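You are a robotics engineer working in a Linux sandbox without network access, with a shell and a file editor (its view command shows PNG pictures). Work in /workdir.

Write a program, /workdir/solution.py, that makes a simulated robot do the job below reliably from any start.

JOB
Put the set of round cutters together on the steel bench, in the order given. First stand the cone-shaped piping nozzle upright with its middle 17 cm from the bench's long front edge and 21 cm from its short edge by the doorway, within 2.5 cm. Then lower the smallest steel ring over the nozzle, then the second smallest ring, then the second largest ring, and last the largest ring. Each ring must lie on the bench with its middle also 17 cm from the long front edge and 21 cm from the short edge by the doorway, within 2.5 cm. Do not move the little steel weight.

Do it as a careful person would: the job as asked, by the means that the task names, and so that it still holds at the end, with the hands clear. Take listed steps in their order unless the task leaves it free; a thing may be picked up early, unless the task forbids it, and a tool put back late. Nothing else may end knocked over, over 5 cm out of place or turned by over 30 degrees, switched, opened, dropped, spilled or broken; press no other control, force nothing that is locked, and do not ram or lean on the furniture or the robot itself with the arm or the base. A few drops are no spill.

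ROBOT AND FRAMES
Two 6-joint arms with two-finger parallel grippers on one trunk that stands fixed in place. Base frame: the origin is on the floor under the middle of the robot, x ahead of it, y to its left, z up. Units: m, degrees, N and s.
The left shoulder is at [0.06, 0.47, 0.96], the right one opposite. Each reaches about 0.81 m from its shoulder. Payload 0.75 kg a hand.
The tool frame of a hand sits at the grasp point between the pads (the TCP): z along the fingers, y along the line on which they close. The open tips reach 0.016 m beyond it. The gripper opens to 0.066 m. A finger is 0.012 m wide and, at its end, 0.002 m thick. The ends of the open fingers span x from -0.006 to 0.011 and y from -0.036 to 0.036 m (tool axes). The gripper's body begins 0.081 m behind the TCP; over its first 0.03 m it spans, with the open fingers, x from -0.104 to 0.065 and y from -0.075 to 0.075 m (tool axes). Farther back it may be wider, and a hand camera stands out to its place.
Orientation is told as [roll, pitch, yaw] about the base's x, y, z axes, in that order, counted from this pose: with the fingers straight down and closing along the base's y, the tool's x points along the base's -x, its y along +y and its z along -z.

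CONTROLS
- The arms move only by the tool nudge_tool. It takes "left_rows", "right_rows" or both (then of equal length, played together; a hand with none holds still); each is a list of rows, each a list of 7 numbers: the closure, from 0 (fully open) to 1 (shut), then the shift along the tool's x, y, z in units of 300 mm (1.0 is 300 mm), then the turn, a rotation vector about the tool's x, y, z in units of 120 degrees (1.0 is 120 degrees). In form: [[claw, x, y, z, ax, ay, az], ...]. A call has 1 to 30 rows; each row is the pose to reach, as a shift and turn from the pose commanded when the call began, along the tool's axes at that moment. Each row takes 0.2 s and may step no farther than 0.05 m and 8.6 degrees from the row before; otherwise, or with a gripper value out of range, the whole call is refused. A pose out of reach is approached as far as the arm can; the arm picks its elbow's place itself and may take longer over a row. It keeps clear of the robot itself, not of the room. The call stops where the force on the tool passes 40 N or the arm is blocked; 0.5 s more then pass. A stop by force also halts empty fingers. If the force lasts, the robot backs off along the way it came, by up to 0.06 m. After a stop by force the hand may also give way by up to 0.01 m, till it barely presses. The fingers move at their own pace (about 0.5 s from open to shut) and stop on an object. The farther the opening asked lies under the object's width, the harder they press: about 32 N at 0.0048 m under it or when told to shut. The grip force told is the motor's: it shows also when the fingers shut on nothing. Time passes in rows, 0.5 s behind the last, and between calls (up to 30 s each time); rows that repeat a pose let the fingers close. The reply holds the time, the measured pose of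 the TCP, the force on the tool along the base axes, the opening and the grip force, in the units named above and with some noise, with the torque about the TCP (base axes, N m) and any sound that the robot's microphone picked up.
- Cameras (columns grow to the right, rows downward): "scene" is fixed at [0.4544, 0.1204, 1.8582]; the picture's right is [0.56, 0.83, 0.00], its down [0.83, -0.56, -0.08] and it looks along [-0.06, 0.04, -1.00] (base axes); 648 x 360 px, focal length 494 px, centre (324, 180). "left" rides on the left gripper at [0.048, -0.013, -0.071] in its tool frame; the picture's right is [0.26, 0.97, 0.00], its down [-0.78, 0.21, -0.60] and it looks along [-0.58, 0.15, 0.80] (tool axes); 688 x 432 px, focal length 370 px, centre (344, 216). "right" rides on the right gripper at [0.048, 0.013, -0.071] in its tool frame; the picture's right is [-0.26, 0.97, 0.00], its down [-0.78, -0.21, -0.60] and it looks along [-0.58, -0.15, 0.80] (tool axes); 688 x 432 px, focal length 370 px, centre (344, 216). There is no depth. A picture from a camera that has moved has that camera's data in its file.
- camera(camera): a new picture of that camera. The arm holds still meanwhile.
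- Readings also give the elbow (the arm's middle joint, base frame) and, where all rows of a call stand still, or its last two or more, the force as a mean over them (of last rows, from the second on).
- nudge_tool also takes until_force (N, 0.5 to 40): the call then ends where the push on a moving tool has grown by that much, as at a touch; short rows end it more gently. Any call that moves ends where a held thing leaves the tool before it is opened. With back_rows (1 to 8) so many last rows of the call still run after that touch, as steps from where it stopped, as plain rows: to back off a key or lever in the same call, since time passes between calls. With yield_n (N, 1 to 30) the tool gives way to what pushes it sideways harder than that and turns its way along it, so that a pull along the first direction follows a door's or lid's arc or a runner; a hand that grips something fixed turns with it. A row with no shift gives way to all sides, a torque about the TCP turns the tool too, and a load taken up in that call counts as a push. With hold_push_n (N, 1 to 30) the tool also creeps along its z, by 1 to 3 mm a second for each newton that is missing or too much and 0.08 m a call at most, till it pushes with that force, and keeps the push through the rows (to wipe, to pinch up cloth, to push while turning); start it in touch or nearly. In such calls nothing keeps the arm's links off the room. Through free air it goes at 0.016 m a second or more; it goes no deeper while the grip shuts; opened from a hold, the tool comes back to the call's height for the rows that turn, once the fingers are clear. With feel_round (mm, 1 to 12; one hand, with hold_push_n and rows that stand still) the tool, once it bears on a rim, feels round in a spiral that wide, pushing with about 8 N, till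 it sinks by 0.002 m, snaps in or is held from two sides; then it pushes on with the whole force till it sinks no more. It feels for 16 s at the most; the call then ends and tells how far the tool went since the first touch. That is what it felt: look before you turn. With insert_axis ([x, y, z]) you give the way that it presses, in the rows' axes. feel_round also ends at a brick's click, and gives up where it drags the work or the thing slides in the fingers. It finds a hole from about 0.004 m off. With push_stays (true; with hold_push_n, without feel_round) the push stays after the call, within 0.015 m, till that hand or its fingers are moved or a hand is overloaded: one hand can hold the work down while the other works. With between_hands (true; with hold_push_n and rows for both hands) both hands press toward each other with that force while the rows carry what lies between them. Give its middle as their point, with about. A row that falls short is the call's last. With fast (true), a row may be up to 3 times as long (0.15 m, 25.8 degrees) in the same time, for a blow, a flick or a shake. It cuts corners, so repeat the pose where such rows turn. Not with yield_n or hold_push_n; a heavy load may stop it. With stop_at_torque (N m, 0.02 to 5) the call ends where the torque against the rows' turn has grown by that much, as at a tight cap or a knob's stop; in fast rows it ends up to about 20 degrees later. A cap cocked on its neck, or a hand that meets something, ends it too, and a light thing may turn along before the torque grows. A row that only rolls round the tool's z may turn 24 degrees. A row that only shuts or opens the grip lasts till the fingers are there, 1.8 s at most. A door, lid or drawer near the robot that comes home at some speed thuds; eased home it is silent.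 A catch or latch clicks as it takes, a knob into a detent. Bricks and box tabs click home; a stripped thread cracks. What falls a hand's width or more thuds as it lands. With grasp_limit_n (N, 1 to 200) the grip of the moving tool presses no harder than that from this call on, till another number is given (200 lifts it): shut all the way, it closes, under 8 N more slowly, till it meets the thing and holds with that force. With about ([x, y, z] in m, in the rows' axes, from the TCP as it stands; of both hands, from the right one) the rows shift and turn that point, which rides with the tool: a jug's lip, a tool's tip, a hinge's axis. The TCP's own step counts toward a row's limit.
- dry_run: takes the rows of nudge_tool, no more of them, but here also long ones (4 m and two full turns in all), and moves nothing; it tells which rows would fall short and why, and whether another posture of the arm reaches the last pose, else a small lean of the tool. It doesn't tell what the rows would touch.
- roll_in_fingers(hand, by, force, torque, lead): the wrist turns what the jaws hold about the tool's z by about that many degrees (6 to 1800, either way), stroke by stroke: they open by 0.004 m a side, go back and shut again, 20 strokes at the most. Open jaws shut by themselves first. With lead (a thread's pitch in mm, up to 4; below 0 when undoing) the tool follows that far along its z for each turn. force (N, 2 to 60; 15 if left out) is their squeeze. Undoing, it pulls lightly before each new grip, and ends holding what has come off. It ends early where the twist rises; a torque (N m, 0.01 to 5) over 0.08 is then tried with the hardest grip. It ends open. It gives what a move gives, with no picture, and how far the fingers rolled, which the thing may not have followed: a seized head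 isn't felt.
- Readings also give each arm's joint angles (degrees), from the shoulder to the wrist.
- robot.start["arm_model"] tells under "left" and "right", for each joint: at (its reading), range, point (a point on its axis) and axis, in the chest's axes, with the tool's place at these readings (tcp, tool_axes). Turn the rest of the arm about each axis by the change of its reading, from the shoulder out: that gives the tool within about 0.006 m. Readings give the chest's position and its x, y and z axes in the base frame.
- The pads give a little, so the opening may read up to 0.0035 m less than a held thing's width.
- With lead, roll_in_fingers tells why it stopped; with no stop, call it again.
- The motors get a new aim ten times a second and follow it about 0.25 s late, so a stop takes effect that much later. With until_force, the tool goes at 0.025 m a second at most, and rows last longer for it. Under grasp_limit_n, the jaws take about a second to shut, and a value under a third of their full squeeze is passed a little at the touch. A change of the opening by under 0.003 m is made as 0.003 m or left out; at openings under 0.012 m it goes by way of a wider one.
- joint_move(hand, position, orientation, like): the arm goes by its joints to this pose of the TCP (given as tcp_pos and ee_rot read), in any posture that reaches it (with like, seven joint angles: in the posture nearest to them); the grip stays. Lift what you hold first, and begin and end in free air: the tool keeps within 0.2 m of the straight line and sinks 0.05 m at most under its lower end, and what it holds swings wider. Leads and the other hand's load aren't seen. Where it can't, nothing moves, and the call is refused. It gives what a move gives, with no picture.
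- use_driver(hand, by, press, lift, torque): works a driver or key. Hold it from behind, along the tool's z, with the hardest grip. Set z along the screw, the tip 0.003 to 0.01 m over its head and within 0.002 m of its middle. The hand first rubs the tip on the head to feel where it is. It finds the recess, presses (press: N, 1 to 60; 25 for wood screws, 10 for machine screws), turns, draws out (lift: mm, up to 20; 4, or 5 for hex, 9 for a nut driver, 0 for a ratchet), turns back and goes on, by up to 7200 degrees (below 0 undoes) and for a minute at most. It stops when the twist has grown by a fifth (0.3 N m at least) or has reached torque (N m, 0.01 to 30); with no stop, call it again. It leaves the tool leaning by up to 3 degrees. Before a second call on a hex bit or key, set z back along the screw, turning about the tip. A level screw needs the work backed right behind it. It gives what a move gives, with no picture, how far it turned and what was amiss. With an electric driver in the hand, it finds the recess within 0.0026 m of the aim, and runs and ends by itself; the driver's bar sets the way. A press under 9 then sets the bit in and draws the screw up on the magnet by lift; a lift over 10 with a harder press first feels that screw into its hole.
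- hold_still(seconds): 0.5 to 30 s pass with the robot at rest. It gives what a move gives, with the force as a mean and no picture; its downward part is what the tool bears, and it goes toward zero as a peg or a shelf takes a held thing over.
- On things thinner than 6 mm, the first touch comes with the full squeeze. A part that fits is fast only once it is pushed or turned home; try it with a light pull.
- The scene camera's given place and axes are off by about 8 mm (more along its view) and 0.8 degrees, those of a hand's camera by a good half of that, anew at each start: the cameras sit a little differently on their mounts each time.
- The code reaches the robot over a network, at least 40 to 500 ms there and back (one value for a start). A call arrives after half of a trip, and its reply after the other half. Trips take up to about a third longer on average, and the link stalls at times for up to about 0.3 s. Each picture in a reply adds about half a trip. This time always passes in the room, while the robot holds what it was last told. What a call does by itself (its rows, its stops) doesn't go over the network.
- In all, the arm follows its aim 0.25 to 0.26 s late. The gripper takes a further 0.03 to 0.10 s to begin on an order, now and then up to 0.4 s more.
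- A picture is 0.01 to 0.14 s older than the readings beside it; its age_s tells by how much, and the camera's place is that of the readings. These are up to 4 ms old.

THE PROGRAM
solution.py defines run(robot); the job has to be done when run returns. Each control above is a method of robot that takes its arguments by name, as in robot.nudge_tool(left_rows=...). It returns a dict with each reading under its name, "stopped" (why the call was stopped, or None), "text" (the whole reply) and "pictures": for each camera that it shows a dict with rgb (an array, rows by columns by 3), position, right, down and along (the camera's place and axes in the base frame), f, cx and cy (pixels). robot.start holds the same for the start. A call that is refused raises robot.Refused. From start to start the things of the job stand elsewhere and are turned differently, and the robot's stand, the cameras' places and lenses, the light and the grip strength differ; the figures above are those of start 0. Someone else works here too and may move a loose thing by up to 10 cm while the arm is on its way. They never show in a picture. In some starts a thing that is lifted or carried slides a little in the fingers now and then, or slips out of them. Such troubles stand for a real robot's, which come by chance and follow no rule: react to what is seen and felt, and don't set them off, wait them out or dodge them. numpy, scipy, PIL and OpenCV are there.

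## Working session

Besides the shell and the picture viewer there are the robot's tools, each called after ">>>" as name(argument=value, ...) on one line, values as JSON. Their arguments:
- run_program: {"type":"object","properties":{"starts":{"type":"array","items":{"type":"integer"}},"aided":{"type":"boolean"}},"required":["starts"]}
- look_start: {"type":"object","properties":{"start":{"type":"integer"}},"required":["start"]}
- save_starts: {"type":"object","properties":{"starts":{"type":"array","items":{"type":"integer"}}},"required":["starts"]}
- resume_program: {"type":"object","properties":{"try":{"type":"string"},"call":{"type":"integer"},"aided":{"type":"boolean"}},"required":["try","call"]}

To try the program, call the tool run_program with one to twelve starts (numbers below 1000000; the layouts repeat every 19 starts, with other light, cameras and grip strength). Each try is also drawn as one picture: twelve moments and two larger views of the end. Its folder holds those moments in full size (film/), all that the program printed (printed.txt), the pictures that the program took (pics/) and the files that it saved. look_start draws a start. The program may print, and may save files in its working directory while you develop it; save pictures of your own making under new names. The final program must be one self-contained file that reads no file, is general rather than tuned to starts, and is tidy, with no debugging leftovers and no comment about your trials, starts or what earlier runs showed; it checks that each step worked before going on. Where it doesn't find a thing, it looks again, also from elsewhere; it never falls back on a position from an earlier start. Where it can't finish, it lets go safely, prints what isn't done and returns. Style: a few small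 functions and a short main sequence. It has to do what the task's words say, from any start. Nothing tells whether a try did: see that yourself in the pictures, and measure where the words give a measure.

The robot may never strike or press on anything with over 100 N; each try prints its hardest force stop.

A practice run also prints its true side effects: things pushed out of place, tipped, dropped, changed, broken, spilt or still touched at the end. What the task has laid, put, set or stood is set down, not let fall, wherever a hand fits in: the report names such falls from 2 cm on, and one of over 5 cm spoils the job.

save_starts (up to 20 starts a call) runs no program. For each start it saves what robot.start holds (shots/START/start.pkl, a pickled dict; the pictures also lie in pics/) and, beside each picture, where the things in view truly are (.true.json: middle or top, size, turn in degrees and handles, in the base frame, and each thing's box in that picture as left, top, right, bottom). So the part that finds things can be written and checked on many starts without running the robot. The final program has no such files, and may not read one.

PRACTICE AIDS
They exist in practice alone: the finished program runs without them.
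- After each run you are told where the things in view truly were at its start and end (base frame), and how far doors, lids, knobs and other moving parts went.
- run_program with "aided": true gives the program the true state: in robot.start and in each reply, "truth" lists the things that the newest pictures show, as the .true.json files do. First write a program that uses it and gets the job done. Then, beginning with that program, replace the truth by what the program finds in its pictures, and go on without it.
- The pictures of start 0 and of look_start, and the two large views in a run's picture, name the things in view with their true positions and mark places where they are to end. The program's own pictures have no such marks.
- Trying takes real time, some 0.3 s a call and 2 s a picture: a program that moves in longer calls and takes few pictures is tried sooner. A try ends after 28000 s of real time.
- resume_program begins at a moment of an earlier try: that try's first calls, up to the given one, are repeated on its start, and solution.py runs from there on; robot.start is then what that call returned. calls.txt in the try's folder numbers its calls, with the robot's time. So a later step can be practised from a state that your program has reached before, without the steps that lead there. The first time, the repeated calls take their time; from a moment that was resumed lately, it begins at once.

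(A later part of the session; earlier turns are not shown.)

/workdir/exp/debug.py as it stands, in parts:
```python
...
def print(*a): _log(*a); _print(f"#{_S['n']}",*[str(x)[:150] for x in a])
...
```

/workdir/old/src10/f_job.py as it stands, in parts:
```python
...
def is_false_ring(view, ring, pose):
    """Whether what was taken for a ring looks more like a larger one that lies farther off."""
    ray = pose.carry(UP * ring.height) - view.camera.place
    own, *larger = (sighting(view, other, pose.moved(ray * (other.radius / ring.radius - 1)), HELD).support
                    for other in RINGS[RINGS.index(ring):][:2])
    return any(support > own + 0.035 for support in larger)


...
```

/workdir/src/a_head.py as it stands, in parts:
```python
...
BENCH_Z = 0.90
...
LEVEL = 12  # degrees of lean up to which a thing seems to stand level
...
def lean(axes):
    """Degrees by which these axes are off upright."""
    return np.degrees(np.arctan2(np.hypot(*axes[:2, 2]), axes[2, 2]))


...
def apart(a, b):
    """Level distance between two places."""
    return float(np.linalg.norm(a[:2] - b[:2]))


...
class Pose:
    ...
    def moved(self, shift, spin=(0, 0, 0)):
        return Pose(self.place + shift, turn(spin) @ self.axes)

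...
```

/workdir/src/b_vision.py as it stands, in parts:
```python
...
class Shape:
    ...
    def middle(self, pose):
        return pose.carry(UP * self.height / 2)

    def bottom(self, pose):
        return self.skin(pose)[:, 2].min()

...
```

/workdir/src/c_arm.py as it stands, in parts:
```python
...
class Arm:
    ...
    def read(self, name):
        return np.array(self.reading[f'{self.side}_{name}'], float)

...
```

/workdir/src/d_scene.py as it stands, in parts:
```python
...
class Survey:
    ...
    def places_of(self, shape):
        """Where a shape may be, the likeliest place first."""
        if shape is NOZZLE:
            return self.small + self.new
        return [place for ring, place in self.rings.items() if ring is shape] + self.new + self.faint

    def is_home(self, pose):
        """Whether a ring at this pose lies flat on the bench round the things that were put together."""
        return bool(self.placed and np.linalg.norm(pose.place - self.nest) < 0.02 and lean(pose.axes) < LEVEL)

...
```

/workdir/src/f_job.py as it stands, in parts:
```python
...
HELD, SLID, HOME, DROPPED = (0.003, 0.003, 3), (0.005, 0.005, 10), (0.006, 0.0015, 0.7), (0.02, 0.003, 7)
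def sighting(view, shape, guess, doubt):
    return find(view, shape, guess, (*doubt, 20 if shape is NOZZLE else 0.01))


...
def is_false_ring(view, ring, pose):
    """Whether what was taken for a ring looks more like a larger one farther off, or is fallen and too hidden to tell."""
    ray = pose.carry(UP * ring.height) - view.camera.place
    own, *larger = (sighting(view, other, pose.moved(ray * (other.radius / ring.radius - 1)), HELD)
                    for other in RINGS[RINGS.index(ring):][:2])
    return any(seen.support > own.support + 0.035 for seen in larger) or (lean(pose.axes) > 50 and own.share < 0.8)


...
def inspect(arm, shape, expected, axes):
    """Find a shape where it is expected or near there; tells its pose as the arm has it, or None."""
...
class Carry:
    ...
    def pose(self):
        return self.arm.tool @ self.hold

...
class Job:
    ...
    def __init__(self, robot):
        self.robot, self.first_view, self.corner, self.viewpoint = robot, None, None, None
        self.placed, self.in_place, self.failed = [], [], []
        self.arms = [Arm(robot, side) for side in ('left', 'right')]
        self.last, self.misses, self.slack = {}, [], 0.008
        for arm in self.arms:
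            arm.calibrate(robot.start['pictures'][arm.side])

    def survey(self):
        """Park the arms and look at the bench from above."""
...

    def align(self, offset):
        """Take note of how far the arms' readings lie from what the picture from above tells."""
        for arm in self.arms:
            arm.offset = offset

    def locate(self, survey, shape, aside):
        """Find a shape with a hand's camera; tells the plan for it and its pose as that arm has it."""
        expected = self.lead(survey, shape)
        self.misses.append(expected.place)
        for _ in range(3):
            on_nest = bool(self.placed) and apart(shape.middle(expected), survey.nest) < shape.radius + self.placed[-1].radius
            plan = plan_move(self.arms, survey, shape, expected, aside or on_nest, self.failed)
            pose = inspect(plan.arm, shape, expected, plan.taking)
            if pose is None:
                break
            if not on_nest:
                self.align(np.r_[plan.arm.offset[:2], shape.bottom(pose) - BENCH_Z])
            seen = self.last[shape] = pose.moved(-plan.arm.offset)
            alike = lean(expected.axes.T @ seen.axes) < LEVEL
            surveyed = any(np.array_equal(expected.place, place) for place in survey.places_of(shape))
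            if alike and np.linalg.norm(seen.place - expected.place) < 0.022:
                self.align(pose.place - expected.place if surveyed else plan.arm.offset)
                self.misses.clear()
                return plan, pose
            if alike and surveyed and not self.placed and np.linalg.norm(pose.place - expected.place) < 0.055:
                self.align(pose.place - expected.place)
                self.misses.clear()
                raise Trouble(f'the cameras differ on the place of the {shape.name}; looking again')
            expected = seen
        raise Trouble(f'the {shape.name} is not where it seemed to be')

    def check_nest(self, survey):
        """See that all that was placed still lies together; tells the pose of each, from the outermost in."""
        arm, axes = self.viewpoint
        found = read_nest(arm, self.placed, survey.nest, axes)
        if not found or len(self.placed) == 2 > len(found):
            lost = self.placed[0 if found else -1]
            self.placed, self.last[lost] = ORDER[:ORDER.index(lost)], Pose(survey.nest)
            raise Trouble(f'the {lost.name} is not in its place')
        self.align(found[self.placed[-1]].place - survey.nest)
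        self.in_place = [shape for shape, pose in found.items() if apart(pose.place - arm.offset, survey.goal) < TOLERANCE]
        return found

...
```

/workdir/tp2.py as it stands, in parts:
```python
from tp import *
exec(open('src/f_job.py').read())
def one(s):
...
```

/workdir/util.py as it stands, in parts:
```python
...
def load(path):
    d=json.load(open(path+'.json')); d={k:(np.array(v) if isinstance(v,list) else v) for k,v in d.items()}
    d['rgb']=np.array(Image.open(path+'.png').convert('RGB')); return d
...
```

```bash
cd /workdir; ls -d runs/rep_* | wc -l; python - <<'E'
def sub(s,old,new):
    assert s.count(old)==1,(s.count(old),old); return s.replace(old,new)
s=open('src/f_job.py').read()
s=sub(s,'''larger one farther off, or is fallen and too hidden to tell."""''','''larger one that lies farther off."""''')
s=sub(s,'''    own, *larger = (sighting(view, other, pose.moved(ray * (other.radius / ring.radius - 1)), HELD)
''','''    own, *larger = (sighting(view, other, pose.moved(ray * (other.radius / ring.radius - 1)), HELD).support
''')
s=sub(s,'''    return any(seen.support > own.support + 0.035 for seen in larger) or (lean(pose.axes) > 50 and own.share < 0.8)
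''','''    return any(support > own + 0.035 for support in larger)
''')
s=sub(s,'''    def align(self, offset):
        """Take note of how far the arms' readings lie from what the picture from above tells."""
        for arm in self.arms:
            arm.offset = offset
''','''    def align(self, arm, offset):
        """Note how far an arm's readings lie from the picture from above; an arm not used so far is taken to be alike."""
        self.unused -= {arm}
        for each in self.unused | {arm}:
            each.offset = offset
''')
s=sub(s,'''        self.last, self.misses, self.slack = {}, [], 0.008
''','''        self.unused, self.last, self.misses, self.slack = set(self.arms), {}, [], 0.008
''')
s=sub(s,'''            pose = inspect(plan.arm, shape, expected, plan.taking)
            if pose is None:
                break
            if not on_nest:
                self.align(np.r_[plan.arm.offset[:2], shape.bottom(pose) - BENCH_Z])
            seen = self.last[shape] = pose.moved(-plan.arm.offset)
''','''            arm, pose = plan.arm, inspect(plan.arm, shape, expected, plan.taking)
            if pose is None or not survey.allows(shape, pose.moved(-arm.offset)):
                break
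            if not on_nest:
                self.align(arm, np.r_[arm.offset[:2], shape.bottom(pose) - BENCH_Z])
            seen = self.last[shape] = pose.moved(-arm.offset)
''')
s=sub(s,'''self.align(pose.place - expected.place if surveyed else plan.arm.offset)''','''self.align(arm, pose.place - expected.place if surveyed else arm.offset)''')
s=sub(s,'''                self.align(pose.place - expected.place)
''','''                self.align(arm, pose.place - expected.place)
''')
s=sub(s,'''self.align(found[self.placed[-1]].place - survey.nest)''','''self.align(arm, found[self.placed[-1]].place - survey.nest)''')
open('src/f_job.py','w').write(s)
s=open('src/d_scene.py').read()
s=sub(s,'''    def is_home(self, pose):''','''    def allows(self, shape, pose):
        """Whether a shape can be at a pose: someone may have shifted it since, but a fallen one shows from above."""
        return lean(pose.axes) < LEVEL or any(apart(shape.middle(pose), place) < 0.045 for place in self.places_of(shape) + [self.nest])

    def is_home(self, pose):''')
open('src/d_scene.py','w').write(s)
E
grep -n "align" src/*.py exp/*.py | cut -c1-170
```

```text
34
src/f_job.py:294:    def align(self, arm, offset):
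src/f_job.py:311:                self.align(arm, np.r_[arm.offset[:2], shape.bottom(pose) - BENCH_Z])
src/f_job.py:316:                self.align(arm, pose.place - expected.place if surveyed else arm.offset)
src/f_job.py:320:                self.align(arm, pose.place - expected.place)
src/f_job.py:334:        self.align(arm, found[self.placed[-1]].place - survey.nest)
exp/far.py:12:    pose=inspect(arm,shape,start,hand_axes(arm.heading(start.place),48)); self.align(pose.place-start.place)
```

```bash
cd /workdir; export OMP_NUM_THREADS=1 OPENBLAS_NUM_THREADS=1; for d in runs/rep_*; do echo "$(basename $d) $(grep -c '^THREAD' $d/log.txt) $(grep -h 'Trouble\|DIVERGES\|Done\|Not done' $d/log.txt | cut -c1-60 | uniq -c | tr -s ' ' | tr '\n' '|' | cut -c1-200)"; done; cat > tnest.py <<'E'
import glob,pickle,numpy as np
rows=[]
for f in sorted(glob.glob('runs/rep_*/data.pkl')+glob.glob('runs/02[0-9]_*/data.pkl')+glob.glob('runs/03[0-9]_*/data.pkl')):
    try: L=pickle.load(open(f,'rb'))
    except Exception: continue
    for i,d in enumerate(L):
        fits=[x for x in d['fits'] if x['by']=='read_nest']
        if fits and fits[0]['share']>0:
            x=fits[0]; g=(x['pose'][0]-x['guess'][0])*1000; name=x['shape'] if isinstance(x['shape'],str) else x['shape'][0][0]
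            ray=x['guess'][0]-d['camera'][0]
            rows.append((f,i,name,g,x['support'],np.degrees(np.arctan2(np.hypot(*ray[:2]),-ray[2]))))
pickle.dump(rows,open('/tmp/nest_rows.pkl','wb'))
for name in ['nozzle','44 mm ring','54 mm ring','64 mm ring','74 mm ring']:
    z=np.array([r[3][2] for r in rows if r[2]==name]); print(name,len(z),np.percentile(z,[0,5,25,50,75,95,100]).round(1))
for r in rows:
    if abs(r[3][2])>4.5 and r[2]!='nozzle': print(r[0].split('/')[1],r[1],r[2],r[3].round(1),round(r[4],2),round(r[5]))
E
python tnest.py
```

```text
rep_036_start60 3  1 Trouble: the cameras differ on the place of the nozzle; look| 1 Trouble: the nozzle is no longer where it was| 1 DIVERGES: wanted scene|
rep_036_start61 4  1 Trouble: the 44 mm ring is no longer where it was| 1 DIVERGES: wanted scene|
rep_036_start62 4  1 DIVERGES: wanted scene|
rep_036_start63 2  1 Trouble: the cameras differ on the place of the nozzle; look| 1 Trouble: the 54 mm ring is no longer where it was| 1 DIVERGES: wanted scene|
rep_036_start64 3  1 DIVERGES: wanted scene|
rep_036_start65 3  1 Trouble: the 74 mm ring is no longer where it was| 1 DIVERGES: wanted scene|
rep_036_start66 4  1 Done.|
rep_036_start67 3  1 DIVERGES: wanted left|
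rep_036_start68 4  1 DIVERGES: wanted scene|
rep_036_start69 4  1 Trouble: the 44 mm ring is no longer where it was| 1 Done.|
rep_036_start70 3  1 Trouble: the 54 mm ring is no longer where it was| 1 DIVERGES: wanted right|
rep_036_start71 2  1 DIVERGES: wanted right|
rep_037_start72 4  1 Done.|
rep_037_start73 0  1 DIVERGES: wanted left|
rep_037_start74 4  1 DIVERGES: wanted scene|
rep_037_start75 4  1 DIVERGES: wanted scene|
rep_037_start76 4  1 Trouble: the 54 mm ring is no longer where it was| 1 DIVERGES: wanted scene|
rep_037_start77 3  1 DIVERGES: wanted scene|
rep_037_start78 4  1 DIVERGES: wanted scene|
rep_037_start79 3  1 DIVERGES: wanted scene|
rep_037_start80 4  1 DIVERGES: wanted scene|
rep_037_start82 5  1 Done.|
rep_042_start83 0  1 DIVERGES: wanted left|
rep_042_start84 4  1 DIVERGES: wanted scene|
rep_042_start85 4  1 Trouble: the nest is not seen through the ring in the hand|
rep_042_start86 3  1 Trouble: the 64 mm ring has turned in the fingers| 1 Trouble: the 64 mm ring is not where it seemed to be| 1 DIVERGES: wanted scene|
rep_042_start87 3  1 DIVERGES: wanted left|
rep_042_start88 1  1 Trouble: the nozzle is not in its place| 1 DIVERGES: wanted scene|
rep_042_start89 4  1 Done.|
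rep_042_start90 0  6 Trouble: the cameras differ on the place of the nozzle; look|
rep_042_start91 3  1 Trouble: the 64 mm ring is not in its place| 1 DIVERGES: wanted scene|
rep_042_start92 4  1 Done.|
rep_042_start93 0  1 DIVERGES: wanted left|
rep_042_start94 4  1 Done.|
nozzle 82 [-10.9  -7.   -4.2  -2.6  -0.8   1.3   3. ]
44 mm ring 67 [-4.6 -1.4 -0.4  0.   0.8  2.6  3.3]
54 mm ring 60 [-5.  -3.8 -1.4 -0.5 -0.   2.3  3.7]
64 mm ring 54 [-14.   -6.6  -2.5  -0.7   0.2   1.4   1.9]
74 mm ring 34 [-10.   -4.9  -1.1  -0.1   0.3   2.8   4.3]
020_start1 36 64 mm ring [ 2.9  7.4 -7.8] 0.78 12
020_start1 43 74 mm ring [ 0.   2.6 -5.6] 0.76 12
021_start13 30 64 mm ring [-1.7  1.8 -4.6] 0.83 15
021_start8 30 64 mm ring [ 0.8 -2.1 -5.4] 0.81 10
026_start20 35 74 mm ring [ 1.6 -0.3 -4.6] 0.81 12
026_start25 25 54 mm ring [ 0.7 -3.9 -5. ] 0.96 10
034_start22 30 64 mm ring [-2.1 -4.4 -5.5] 0.81 16
034_start29 45 64 mm ring [ 0.8  0.7 -5. ] 0.84 6
038_start73 33 64 mm ring [-1.7 -1.4 -4.6] 0.87 6
rep_036_start63 16 44 mm ring [ 9.6  4.8 -4.6] 0.67 53
rep_036_start69 31 64 mm ring [-3.9  1.7 -6.1] 0.82 6
rep_037_start72 38 74 mm ring [ -0.9  -1.5 -10. ] 0.79 3
rep_042_start85 36 64 mm ring [  7.3   6.  -11.9] 0.73 14
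rep_042_start91 28 64 mm ring [ -1.9  -1.4 -14. ] 0.83 3
```

```bash
cd /workdir; ls; wc -l src/*; diff -r src old/src11
```

```text
__pycache__
exp
fing.py
fing2.py
fing3.py
kin.py
lib0.py
m1.py
m2.py
meas.py
mk.sh
mont.py
offs.py
old
park.py
pics
replay.py
runs
shots
solution.py
src
start0
t71.py
t71b.py
tar.py
tf.py
tfar.py
tg.py
tg2.py
th.py
th2.py
tid.py
tid2.py
tj.py
tk.py
tk2.py
tl.py
tmv.py
tn.py
tn2.py
tnest.py
tp.py
tp2.py
tp3.py
tprof.py
tq.py
tr.py
tr2.py
truth.txt
ts.py
ts2.out
ts2.py
tsv.py
tv.py
tvis.py
tw.py
ty.py
util.py
vw.py
vz.py
  103 src/a_head.py
  270 src/b_vision.py
  184 src/c_arm.py
  220 src/d_scene.py
  125 src/e_plan.py
  406 src/f_job.py
 1308 total
diff -r src/d_scene.py old/src11/d_scene.py
204,207d203
<     def allows(self, shape, pose):
<         """Whether a shape can be at a pose: someone may have shifted it since, but a fallen one shows from above."""
<         return lean(pose.axes) < LEVEL or any(apart(shape.middle(pose), place) < 0.045 for place in self.places_of(shape) + [self.nest])
< 
diff -r src/f_job.py old/src11/f_job.py
45c45
<     """Whether what was taken for a ring looks more like a larger one that lies farther off."""
---
>     """Whether what was taken for a ring looks more like a larger one farther off, or is fallen and too hidden to tell."""
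47c47
<     own, *larger = (sighting(view, other, pose.moved(ray * (other.radius / ring.radius - 1)), HELD).support
---
>     own, *larger = (sighting(view, other, pose.moved(ray * (other.radius / ring.radius - 1)), HELD)
49c49
<     return any(support > own + 0.035 for support in larger)
---
>     return any(seen.support > own.support + 0.035 for seen in larger) or (lean(pose.axes) > 50 and own.share < 0.8)
269c269
<         self.unused, self.last, self.misses, self.slack = set(self.arms), {}, [], 0.008
---
>         self.last, self.misses, self.slack = {}, [], 0.008
294,298c294,297
<     def align(self, arm, offset):
<         """Note how far an arm's readings lie from the picture from above; an arm not used so far is taken to be alike."""
<         self.unused -= {arm}
<         for each in self.unused | {arm}:
<             each.offset = offset
---
>     def align(self, offset):
>         """Take note of how far the arms' readings lie from what the picture from above tells."""
>         for arm in self.arms:
>             arm.offset = offset
307,308c306,307
<             arm, pose = plan.arm, inspect(plan.arm, shape, expected, plan.taking)
<             if pose is None or not survey.allows(shape, pose.moved(-arm.offset)):
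---
>             pose = inspect(plan.arm, shape, expected, plan.taking)
>             if pose is None:
311,312c310,311
<                 self.align(arm, np.r_[arm.offset[:2], shape.bottom(pose) - BENCH_Z])
<             seen = self.last[shape] = pose.moved(-arm.offset)
---
>                 self.align(np.r_[plan.arm.offset[:2], shape.bottom(pose) - BENCH_Z])
>             seen = self.last[shape] = pose.moved(-plan.arm.offset)
316c315
<                 self.align(arm, pose.place - expected.place if surveyed else arm.offset)
---
>                 self.align(pose.place - expected.place if surveyed else plan.arm.offset)
320c319
<                 self.align(arm, pose.place - expected.place)
---
>                 self.align(pose.place - expected.place)
334c333
<         self.align(arm, found[self.placed[-1]].place - survey.nest)
---
>         self.align(found[self.placed[-1]].place - survey.nest)
```

```bash
cd /workdir; cat src/a_head.py src/b_vision.py
```

```text
"""Stand the piping nozzle at its place on the steel bench and nest the four rings over it."""
import itertools

import cv2
import numpy as np
from scipy import ndimage
from scipy.linalg import block_diag
from scipy.optimize import linear_sum_assignment
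from scipy.spatial.transform import Rotation

BENCH_Z = 0.90
FROM_FRONT, FROM_SIDE, TOLERANCE = 0.17, 0.21, 0.025
CELL = 0.002
PATIENCE = 20  # rounds without progress before the job is given up
LEVEL = 12  # degrees of lean up to which a thing seems to stand level
UP = np.array([0.0, 0.0, 1.0])
TOOL_DOWN = np.diag([-1.0, 1.0, -1.0])


class Trouble(Exception):
    """A step did not go as it should."""


def turn(vector):
    return cv2.Rodrigues(np.array(vector, float))[0]


def turn_between(start, end):
    return Rotation.from_matrix(end @ start.T).as_rotvec()


def yawed(degrees):
    return turn((0, 0, np.radians(degrees)))


def pitched(degrees):
    return turn((0, np.radians(degrees), 0))


def lean(axes):
    """Degrees by which these axes are off upright."""
    return np.degrees(np.arctan2(np.hypot(*axes[:2, 2]), axes[2, 2]))


def righting(axes):
    """The least turn that stands these axes upright."""
    return np.cross(axes[:, 2], UP) / np.sinc(lean(axes) / 180)


def bearing(vector):
    return np.degrees(np.arctan2(vector[1], vector[0]))


def box(xs, ys, zs):
    """The corners of a box that is given in mm."""
    return np.array([[x, y, z] for x in xs for y in ys for z in zs]) / 1000


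def unit(vectors):
    return vectors / (np.linalg.norm(vectors, axis=-1, keepdims=True) + 1e-12)


def apart(a, b):
    """Level distance between two places."""
    return float(np.linalg.norm(a[:2] - b[:2]))


def below(place):
    """The spot on the bench under a place."""
    return np.r_[place[:2], BENCH_Z]


def off_path(place, start, end):
    """Level distance of a place from the straight way between two others."""
    way = (end - start)[:2]
    return apart(place, start + (end - start) * np.clip((place - start)[:2] @ way / (way @ way + 1e-9), 0, 1))


class Pose:
    """A place and three axes (the matrix's columns)."""

    def __init__(self, place, axes=None):
        self.place = np.array(place, float)
        self.axes = np.eye(3) if axes is None else axes

    def __matmul__(self, other):
        return Pose(self.carry(other.place), self.axes @ other.axes)

    def inverse(self):
        return Pose(-self.axes.T @ self.place, self.axes.T)

    def carry(self, points):
        return self.place + np.asarray(points) @ self.axes.T

    def local(self, points):
        return (points - self.place) @ self.axes

    def moved(self, shift, spin=(0, 0, 0)):
        return Pose(self.place + shift, turn(spin) @ self.axes)

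    def gap_to(self, other):
        return np.r_[other.place - self.place, turn_between(self.axes, other.axes)]


# ---------------------------------------------------------------- shapes

class Shape:
    """A round thing, given as (radius, height) from its foot up, in mm, and the degrees it may lean by after a fall."""

    def __init__(self, name, profile, wall=0.0, facets=0, leanings=()):
        self.name, self.wall, self.facets, self.leanings = name, wall / 1000, facets, leanings
        self.radii, self.levels = np.array(profile, float).T / 1000
        self.radius, self.height = self.radii.max(), self.levels[-1]

    def outside(self, points):
        """How far points lie outside the flank."""
        flank = np.interp(points[..., 2], self.levels, self.radii)
        return np.hypot(points[..., 0], points[..., 1]) - flank

    def skin(self, pose):
        """Points on the thing as it lies at a pose."""
        angles = np.linspace(0, 2 * np.pi, 24, endpoint=False)
        loop = np.c_[np.cos(angles), np.sin(angles), 0 * angles]
        return pose.carry(np.vstack([loop * np.interp(z, self.levels, self.radii) + UP * z
                                     for z in (0, 0.7 * self.height, self.height)]))

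    def middle(self, pose):
        return pose.carry(UP * self.height / 2)

    def bottom(self, pose):
        return self.skin(pose)[:, 2].min()

    def resting(self, place, leaning, heading):
        """The pose in which it touches the bench with its middle over a place, its top leaning toward a heading."""
        pose = Pose(np.zeros(3), yawed(heading) @ pitched(leaning) @ yawed(180))
        return pose.moved(place - np.r_[self.middle(pose)[:2], self.bottom(pose)])

    def hides(self, points, eye):
        """Which points the wall hides from the eye."""
        rays = eye - points
        first, last = np.sort(([[0], [self.height]] - points[:, 2]) / (rays[:, 2] + 1e-12), axis=0).clip(0, 1)
        nearest = np.clip(-(points * rays)[:, :2].sum(1) / (rays[:, :2] ** 2).sum(1), first, last)
        gaps = self.outside(points + np.array([first, nearest, last])[..., None] * rays)
        return (gaps.min(0) < 0.001) & (np.maximum(gaps[0], gaps[2]) > -0.0025) & (last - first > 0.007)

    def outline(self, eye, hollow=True):
        """Points on the edges seen from the eye, their directions and half widths."""
        sides = self.facets or 48
        angles = np.arange(sides + 1) * 2 * np.pi / sides
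        outward = np.c_[np.cos(angles), np.sin(angles), 0 * angles]
        loops = [outward * r + UP * z for r, z in zip(self.radii, self.levels)]
        facing = [(np.cross(np.diff(low, axis=0), (high - low)[1:]) * (eye - low[1:])).sum(1) > 0
                  for low, high in zip(loops, loops[1:])]

        def rim(loop, drawn=np.s_[:], half_width=0.0):
            return segments(loop[:-1][drawn], loop[1:][drawn], eye, min(0.004, loop[0, 0] / 4.5), half_width)

        parts = [rim(loop, below != above) for loop, below, above in zip(loops[1:], facing, facing[1:])]
        for end, beyond in ((0, eye[2] < 0), (-1, eye[2] > self.height)):
            if beyond:
                parts.append(rim(loops[end] - outward * self.wall / 2, half_width=self.wall / 2))
                continue
            inside = rim(loops[end] - outward * self.wall, ~facing[end] & (hollow and self.wall > 0))
            exits = inside[:, :3] + (eye - inside[:, :3]) * self.height / (abs(eye[2] - self.levels[end]) + 1e-9)
            parts += [rim(loops[end], facing[end]), inside[self.outside(exits) < -self.wall - 0.001]]
        for low, high, faces in zip(loops, loops[1:], facing):
            drawn = faces | np.roll(faces, 1) if self.facets else faces != np.roll(faces, 1)
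            parts.append(segments(low[:-1][drawn], high[:-1][drawn], eye, 0.0035))
        return np.vstack(parts)


def segments(starts, ends, eye, spacing, half_width=0.0):
    """Rows of (point, direction, half width) along straight edges, evenly spaced as the eye sees them."""
    lengths = np.linalg.norm(np.cross(ends - starts, unit(eye - starts)), axis=1)
    marks = np.arange(spacing / 2, lengths.sum(), spacing)
    edge, shares = np.divmod(np.interp(marks, np.r_[0, lengths.cumsum()], np.arange(len(lengths) + 1)), 1)
    starts, ways = starts[edge.astype(int)], (ends - starts)[edge.astype(int)]
    return np.c_[starts + shares[:, None] * ways, unit(ways), np.full(len(marks), half_width)]


class Nest:
    """Shapes that stand round each other, each at its pose in the nest's axes; only the smallest ring shows its inner foot."""

    def __init__(self, parts):
        self.parts = parts

    def outline(self, eye):
        rows = []
        for shape, at in self.parts:
            edges = shape.outline(at.local(eye), hollow=shape is RINGS[0])
            edges[:, :3], edges[:, 3:6] = at.carry(edges[:, :3]), edges[:, 3:6] @ at.axes.T
            for other, there in self.parts:
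                if other is not shape:
                    edges = edges[~other.hides(there.local(edges[:, :3]), there.local(eye))]
            rows.append(edges)
        return np.vstack(rows)


class Fingers:
    """The outline of both fingers in the tool's axes."""
    TIP, HEEL, PALM, BACK_TIP, BACK = np.array(
        [[8.7, 0, 16], [-0.9, 0, 16], [-13.7, 3.4, -20], [8.7, 2.7, 16], [16.25, 17.7, -20]]) / 1000
    BLADE = np.vstack([TIP, HEEL, BACK_TIP, box([-24], (7, 27), [-48]), box([20.4], (6, 26), [-40])])
    KNUCKLE = np.vstack([box([x], (6, 28), [z]) for x, z in ((-24, -48), (18, -35), (24, -39), (30, -47), (33, -58))])
    BOXES = [box((-3, 10), (0, 6), (8, 16)), box((-7, 12), (0, 11), (-3, 8)), box((-14, 16), (0, 18), (-20, -3)),
             box((-24, 24), (3, 27), (-40, -20)), box((-24, 32), (7, 27), (-72, -40))]

    def __init__(self, opening):
        self.opening = opening

    def both(self, points):
        return [(points + [0, self.opening / 2, 0]) * [1, side, 1] for side in (1, -1)]

    def bodies(self):
        """Convex bodies that cover the fingers."""
        return self.both(self.BLADE) + self.both(self.KNUCKLE)

    def outline(self, eye):
        parts = []
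        for tip, heel, palm, back_tip, back in self.both(
                np.array([self.TIP, self.HEEL, self.PALM, self.BACK_TIP, self.BACK])):
            parts += [segments(tip[None], heel[None], eye, 0.0013),
                      segments(np.array([heel, back_tip]), np.array([palm, back]), eye, 0.002)]
        return np.vstack(parts)


NOZZLE = Shape('nozzle', [(12, 0), (12, 5), (4.2, 42)], wall=1.2, facets=7, leanings=[101])
RINGS = [Shape(f'{size} mm ring', [(size / 2 - 0.2, 0), (size / 2 - 0.2, 30)], wall=1.2, leanings=[25, 90])
         for size in (44, 54, 64, 74)]
WEIGHT = Shape('weight', [(10, 0), (10, 17), (7, 27)])
BOWL = Shape('bowl', [(45, 0), (78, 38), (85, 76)], wall=2.0)
ORDER = [NOZZLE] + RINGS


# ---------------------------------------------------------------- seeing

class View:
    """A picture with its camera, its edges and what hides parts of it."""
    BINS = 12

    def __init__(self, picture, correction=Pose(np.zeros(3))):
        axes = np.array([picture[key] for key in ('right', 'down', 'along')], float).T
        self.camera = correction @ Pose(picture['position'], Rotation.from_matrix(axes).as_matrix())
        self.focal, self.centre = picture['f'], np.array([picture['cx'], picture['cy']]) - 0.5
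        self.rgb = picture['rgb']
        grey = np.sqrt(picture['rgb'].astype(np.float32).mean(2) + 4)
        detail = cv2.GaussianBlur(grey, (0, 0), 0.7) - cv2.GaussianBlur(grey, (0, 0), 3)
        slope = np.dstack([cv2.Sobel(detail, -1, 1, 0), cv2.Sobel(detail, -1, 0, 1)])
        self.slope = slope / (5 * np.percentile(np.linalg.norm(slope, axis=2), 30) + 0.1)
        self.clear = np.ones(grey.shape, np.uint8)
        self.screens, self.spread = [], {}

    def pixels(self, points):
        seen = self.camera.local(points)
        return self.centre + self.focal * seen[..., :2] / np.maximum(seen[..., 2:], 1e-3)

    def block(self, points, margin):
        """Leave out the part of the picture that a convex body covers."""
        hull = cv2.convexHull(np.clip(self.pixels(points), -5000, 5000).astype(np.int32))
        cv2.fillConvexPoly(self.clear, hull, 0)
        cv2.polylines(self.clear, [hull], True, 0, 2 * margin)

    def sample(self, image, pixels):
        return cv2.remap(image, pixels.astype(np.float32), None, cv2.INTER_LINEAR)

    def edges_near(self, reach):
        """Per edge direction, how strong an edge lies within so many pixels."""
        if reach not in self.spread:
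            power = (self.slope ** 2).sum(2)
            maps = []
            for angle in np.arange(self.BINS) * np.pi / self.BINS:
                along = (self.slope @ np.float32([np.cos(angle), np.sin(angle)])) ** 2 / (power + 1e-6)
                strength = cv2.GaussianBlur(along ** 4 * power / (power + 1), (0, 0), 1.0)
                disc = cv2.getStructuringElement(cv2.MORPH_ELLIPSE, (2 * reach + 1,) * 2)
                maps.append(np.where(self.clear, cv2.GaussianBlur(cv2.dilate(strength, disc), (0, 0), 0.3 + reach / 2), 0.3))
            self.spread[reach] = np.pad(np.float32(maps), ((0, 0), (1, 1), (1, 1)), constant_values=0.3)
        return self.spread[reach]

    def trace(self, shape, pose):
        """A shape's edges at a pose: points, pixels, normals, half widths, and which are in sight."""
        edges = shape.outline(pose.local(self.camera.place))
        points, ways = pose.carry(edges[:, :3]), edges[:, 3:6] @ pose.axes.T
        pixels = self.pixels(points)
        normals = unit(self.pixels(points + 1e-4 * ways) - pixels)[:, ::-1] * [1, -1]
        across = np.cross(ways, pose.axes[:, 2]) * edges[:, 6:]
        widths = np.abs(((self.pixels(points + across) - pixels) * normals).sum(1))
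        widths = np.where(edges[:, 6] > 0, np.hypot(widths, 1.0), 0)
        visible = self.sample(self.clear, pixels[None])[0] > 0
        visible &= (np.abs(pixels - self.centre) < self.centre - 3).all(1)
        for other, at in self.screens:
            visible &= ~other.hides(at.local(points), at.local(self.camera.place))
        return points, pixels, normals, widths, visible

    def nearest_edges(self, pixels, normals, widths, reach):
        """For each point, the offset along its normal to the best edge, and that edge's worth."""
        steps = np.arange(-reach, reach + 0.01, 0.25)
        strength = worth = 0
        for side in (-1, 1):
            spots = pixels[:, None] + (steps + side * widths[:, None])[..., None] * normals[:, None]
            slope = self.sample(self.slope, spots)
            along = (slope * normals[:, None]).sum(2) ** 2
            power = (slope ** 2).sum(2) + 1e-9
            strength = strength + (along / power) ** 2 * along ** 0.25
            worth = worth + (along / power) ** 2 * along / (along + 1) / 2
        best = (strength * (1 - 0.35 * (steps / reach) ** 2)).argmax(1)
        return steps[best], worth[np.arange(len(best)), best]


class Sighting:
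    """Where a shape was found, the share of it in sight, and how well edges bear it out."""

    def __init__(self, pose, share=0.0, support=0.0, strain=0.0):
        self.pose, self.share, self.support = pose, share, support
        self.score = (support - 0.3) * np.sqrt(share) - 0.004 * strain


def refine(view, shape, pose, guess, spread, reaches):
    """Pull a shape's outline onto the picture's edges, held to a guess within its spread."""
    firmness = np.linalg.inv(spread @ spread.T)
    for reach in reaches:
        points, pixels, normals, widths, visible = view.trace(shape, pose)
        if visible.sum() < 12:
            return Sighting(pose)
        offsets, worth = view.nearest_edges(pixels, normals, widths, reach)
        moves = [np.tile(axis, (len(points), 1)) for axis in np.eye(3)]
        moves += [np.cross(axis, points - pose.place) for axis in np.eye(3)]
        rates = np.array([((view.pixels(points + 1e-5 * move) - pixels) * normals).sum(1) / 1e-5 for move in moves]).T
        step = np.zeros(6)
        for _ in range(4):
            weights = visible * worth / (1 + ((offsets - rates @ step) / (0.3 * reach)) ** 2) / (0.5 + 0.2 * reach) ** 2
            step = np.linalg.solve(rates.T @ (rates * weights[:, None]) + firmness,
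                                   rates.T @ (weights * offsets) + firmness @ pose.gap_to(guess))
        pose = pose.moved(step[:3], step[3:])
    support = (worth * np.exp(-(offsets - rates @ step) ** 2 / 2))[visible].mean()
    return Sighting(pose, visible.mean(), support, pose.gap_to(guess) @ firmness @ pose.gap_to(guess))


def rough_scores(view, shape, guess, changes, reach):
    """How well edges fit the shape for each change (shift, turn) of the guess."""
    points, _, normals, _, visible = view.trace(shape, guess)
    for other, at in view.screens:
        keep = ~other.hides(at.local(points), at.local(view.camera.place))
        points, normals = points[keep], normals[keep]
    every = len(points) // 70 + 1
    arms, normals = points[::every] - guess.place, normals[::every]
    if not len(arms):
        return np.zeros(len(changes))
    bins = np.round(np.arctan2(normals[:, 1], normals[:, 0]) / np.pi * view.BINS).astype(int) % view.BINS
    maps = view.edges_near(reach)
    pixels = view.pixels(guess.place + changes[:, None, :3] + arms @ Rotation.from_rotvec(-changes[:, 3:]).as_matrix())
    columns, rows = np.clip(pixels + 1.5, 0, [maps.shape[2] - 1, maps.shape[1] - 1]).astype(int).transpose(2, 0, 1)
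    return maps[bins, rows, columns].mean(1)


def find(view, shape, guess, doubt, tries=8):
    """The best sighting of a shape near a guess; doubt is in m level and upward, and in degrees of lean and spin."""
    level, upward, leaning, spin = doubt
    spread = block_diag(np.diag([level, level, upward]), guess.axes * np.radians([leaning, leaning, spin]))
    scale = np.linalg.norm(guess.place - view.camera.place) / view.focal
    chance = np.random.default_rng(0)
    draws = 1.2 * chance.normal(size=(int(np.clip(8 * (level / scale) ** 2, 1500, 30000)), 6))
    for reach, keep in ((4, 150), (4, 60), (2, 40)):
        scores = rough_scores(view, shape, guess, draws @ spread.T, reach) - 0.002 * (draws ** 2).sum(1)
        best = draws[np.argsort(-scores)[:keep]]
        jitter = reach * np.array([scale, scale, 1.5 * scale, 0.007, 0.007, 0.05]) / np.linalg.norm(spread, axis=0)
        draws = np.vstack([best, np.repeat(best, 20, 0) + chance.normal(size=(20 * keep, 6)) * np.minimum(jitter, 0.5)])
    starts = [np.zeros(6)]
    for change in best @ spread.T:
        if len(starts) < tries and all(np.linalg.norm((change - other)[:3]) > 6 * scale for other in starts):
            starts.append(change)
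    sightings = [refine(view, shape, guess.moved(start[:3], start[3:]), guess, spread, (6, 4, 3, 2, 2)) for start in starts]
    best = max(sightings, key=lambda sighting: sighting.score)
    return refine(view, shape, best.pose, guess, spread, (3, 2, 2, 1.5, 1.5))
```

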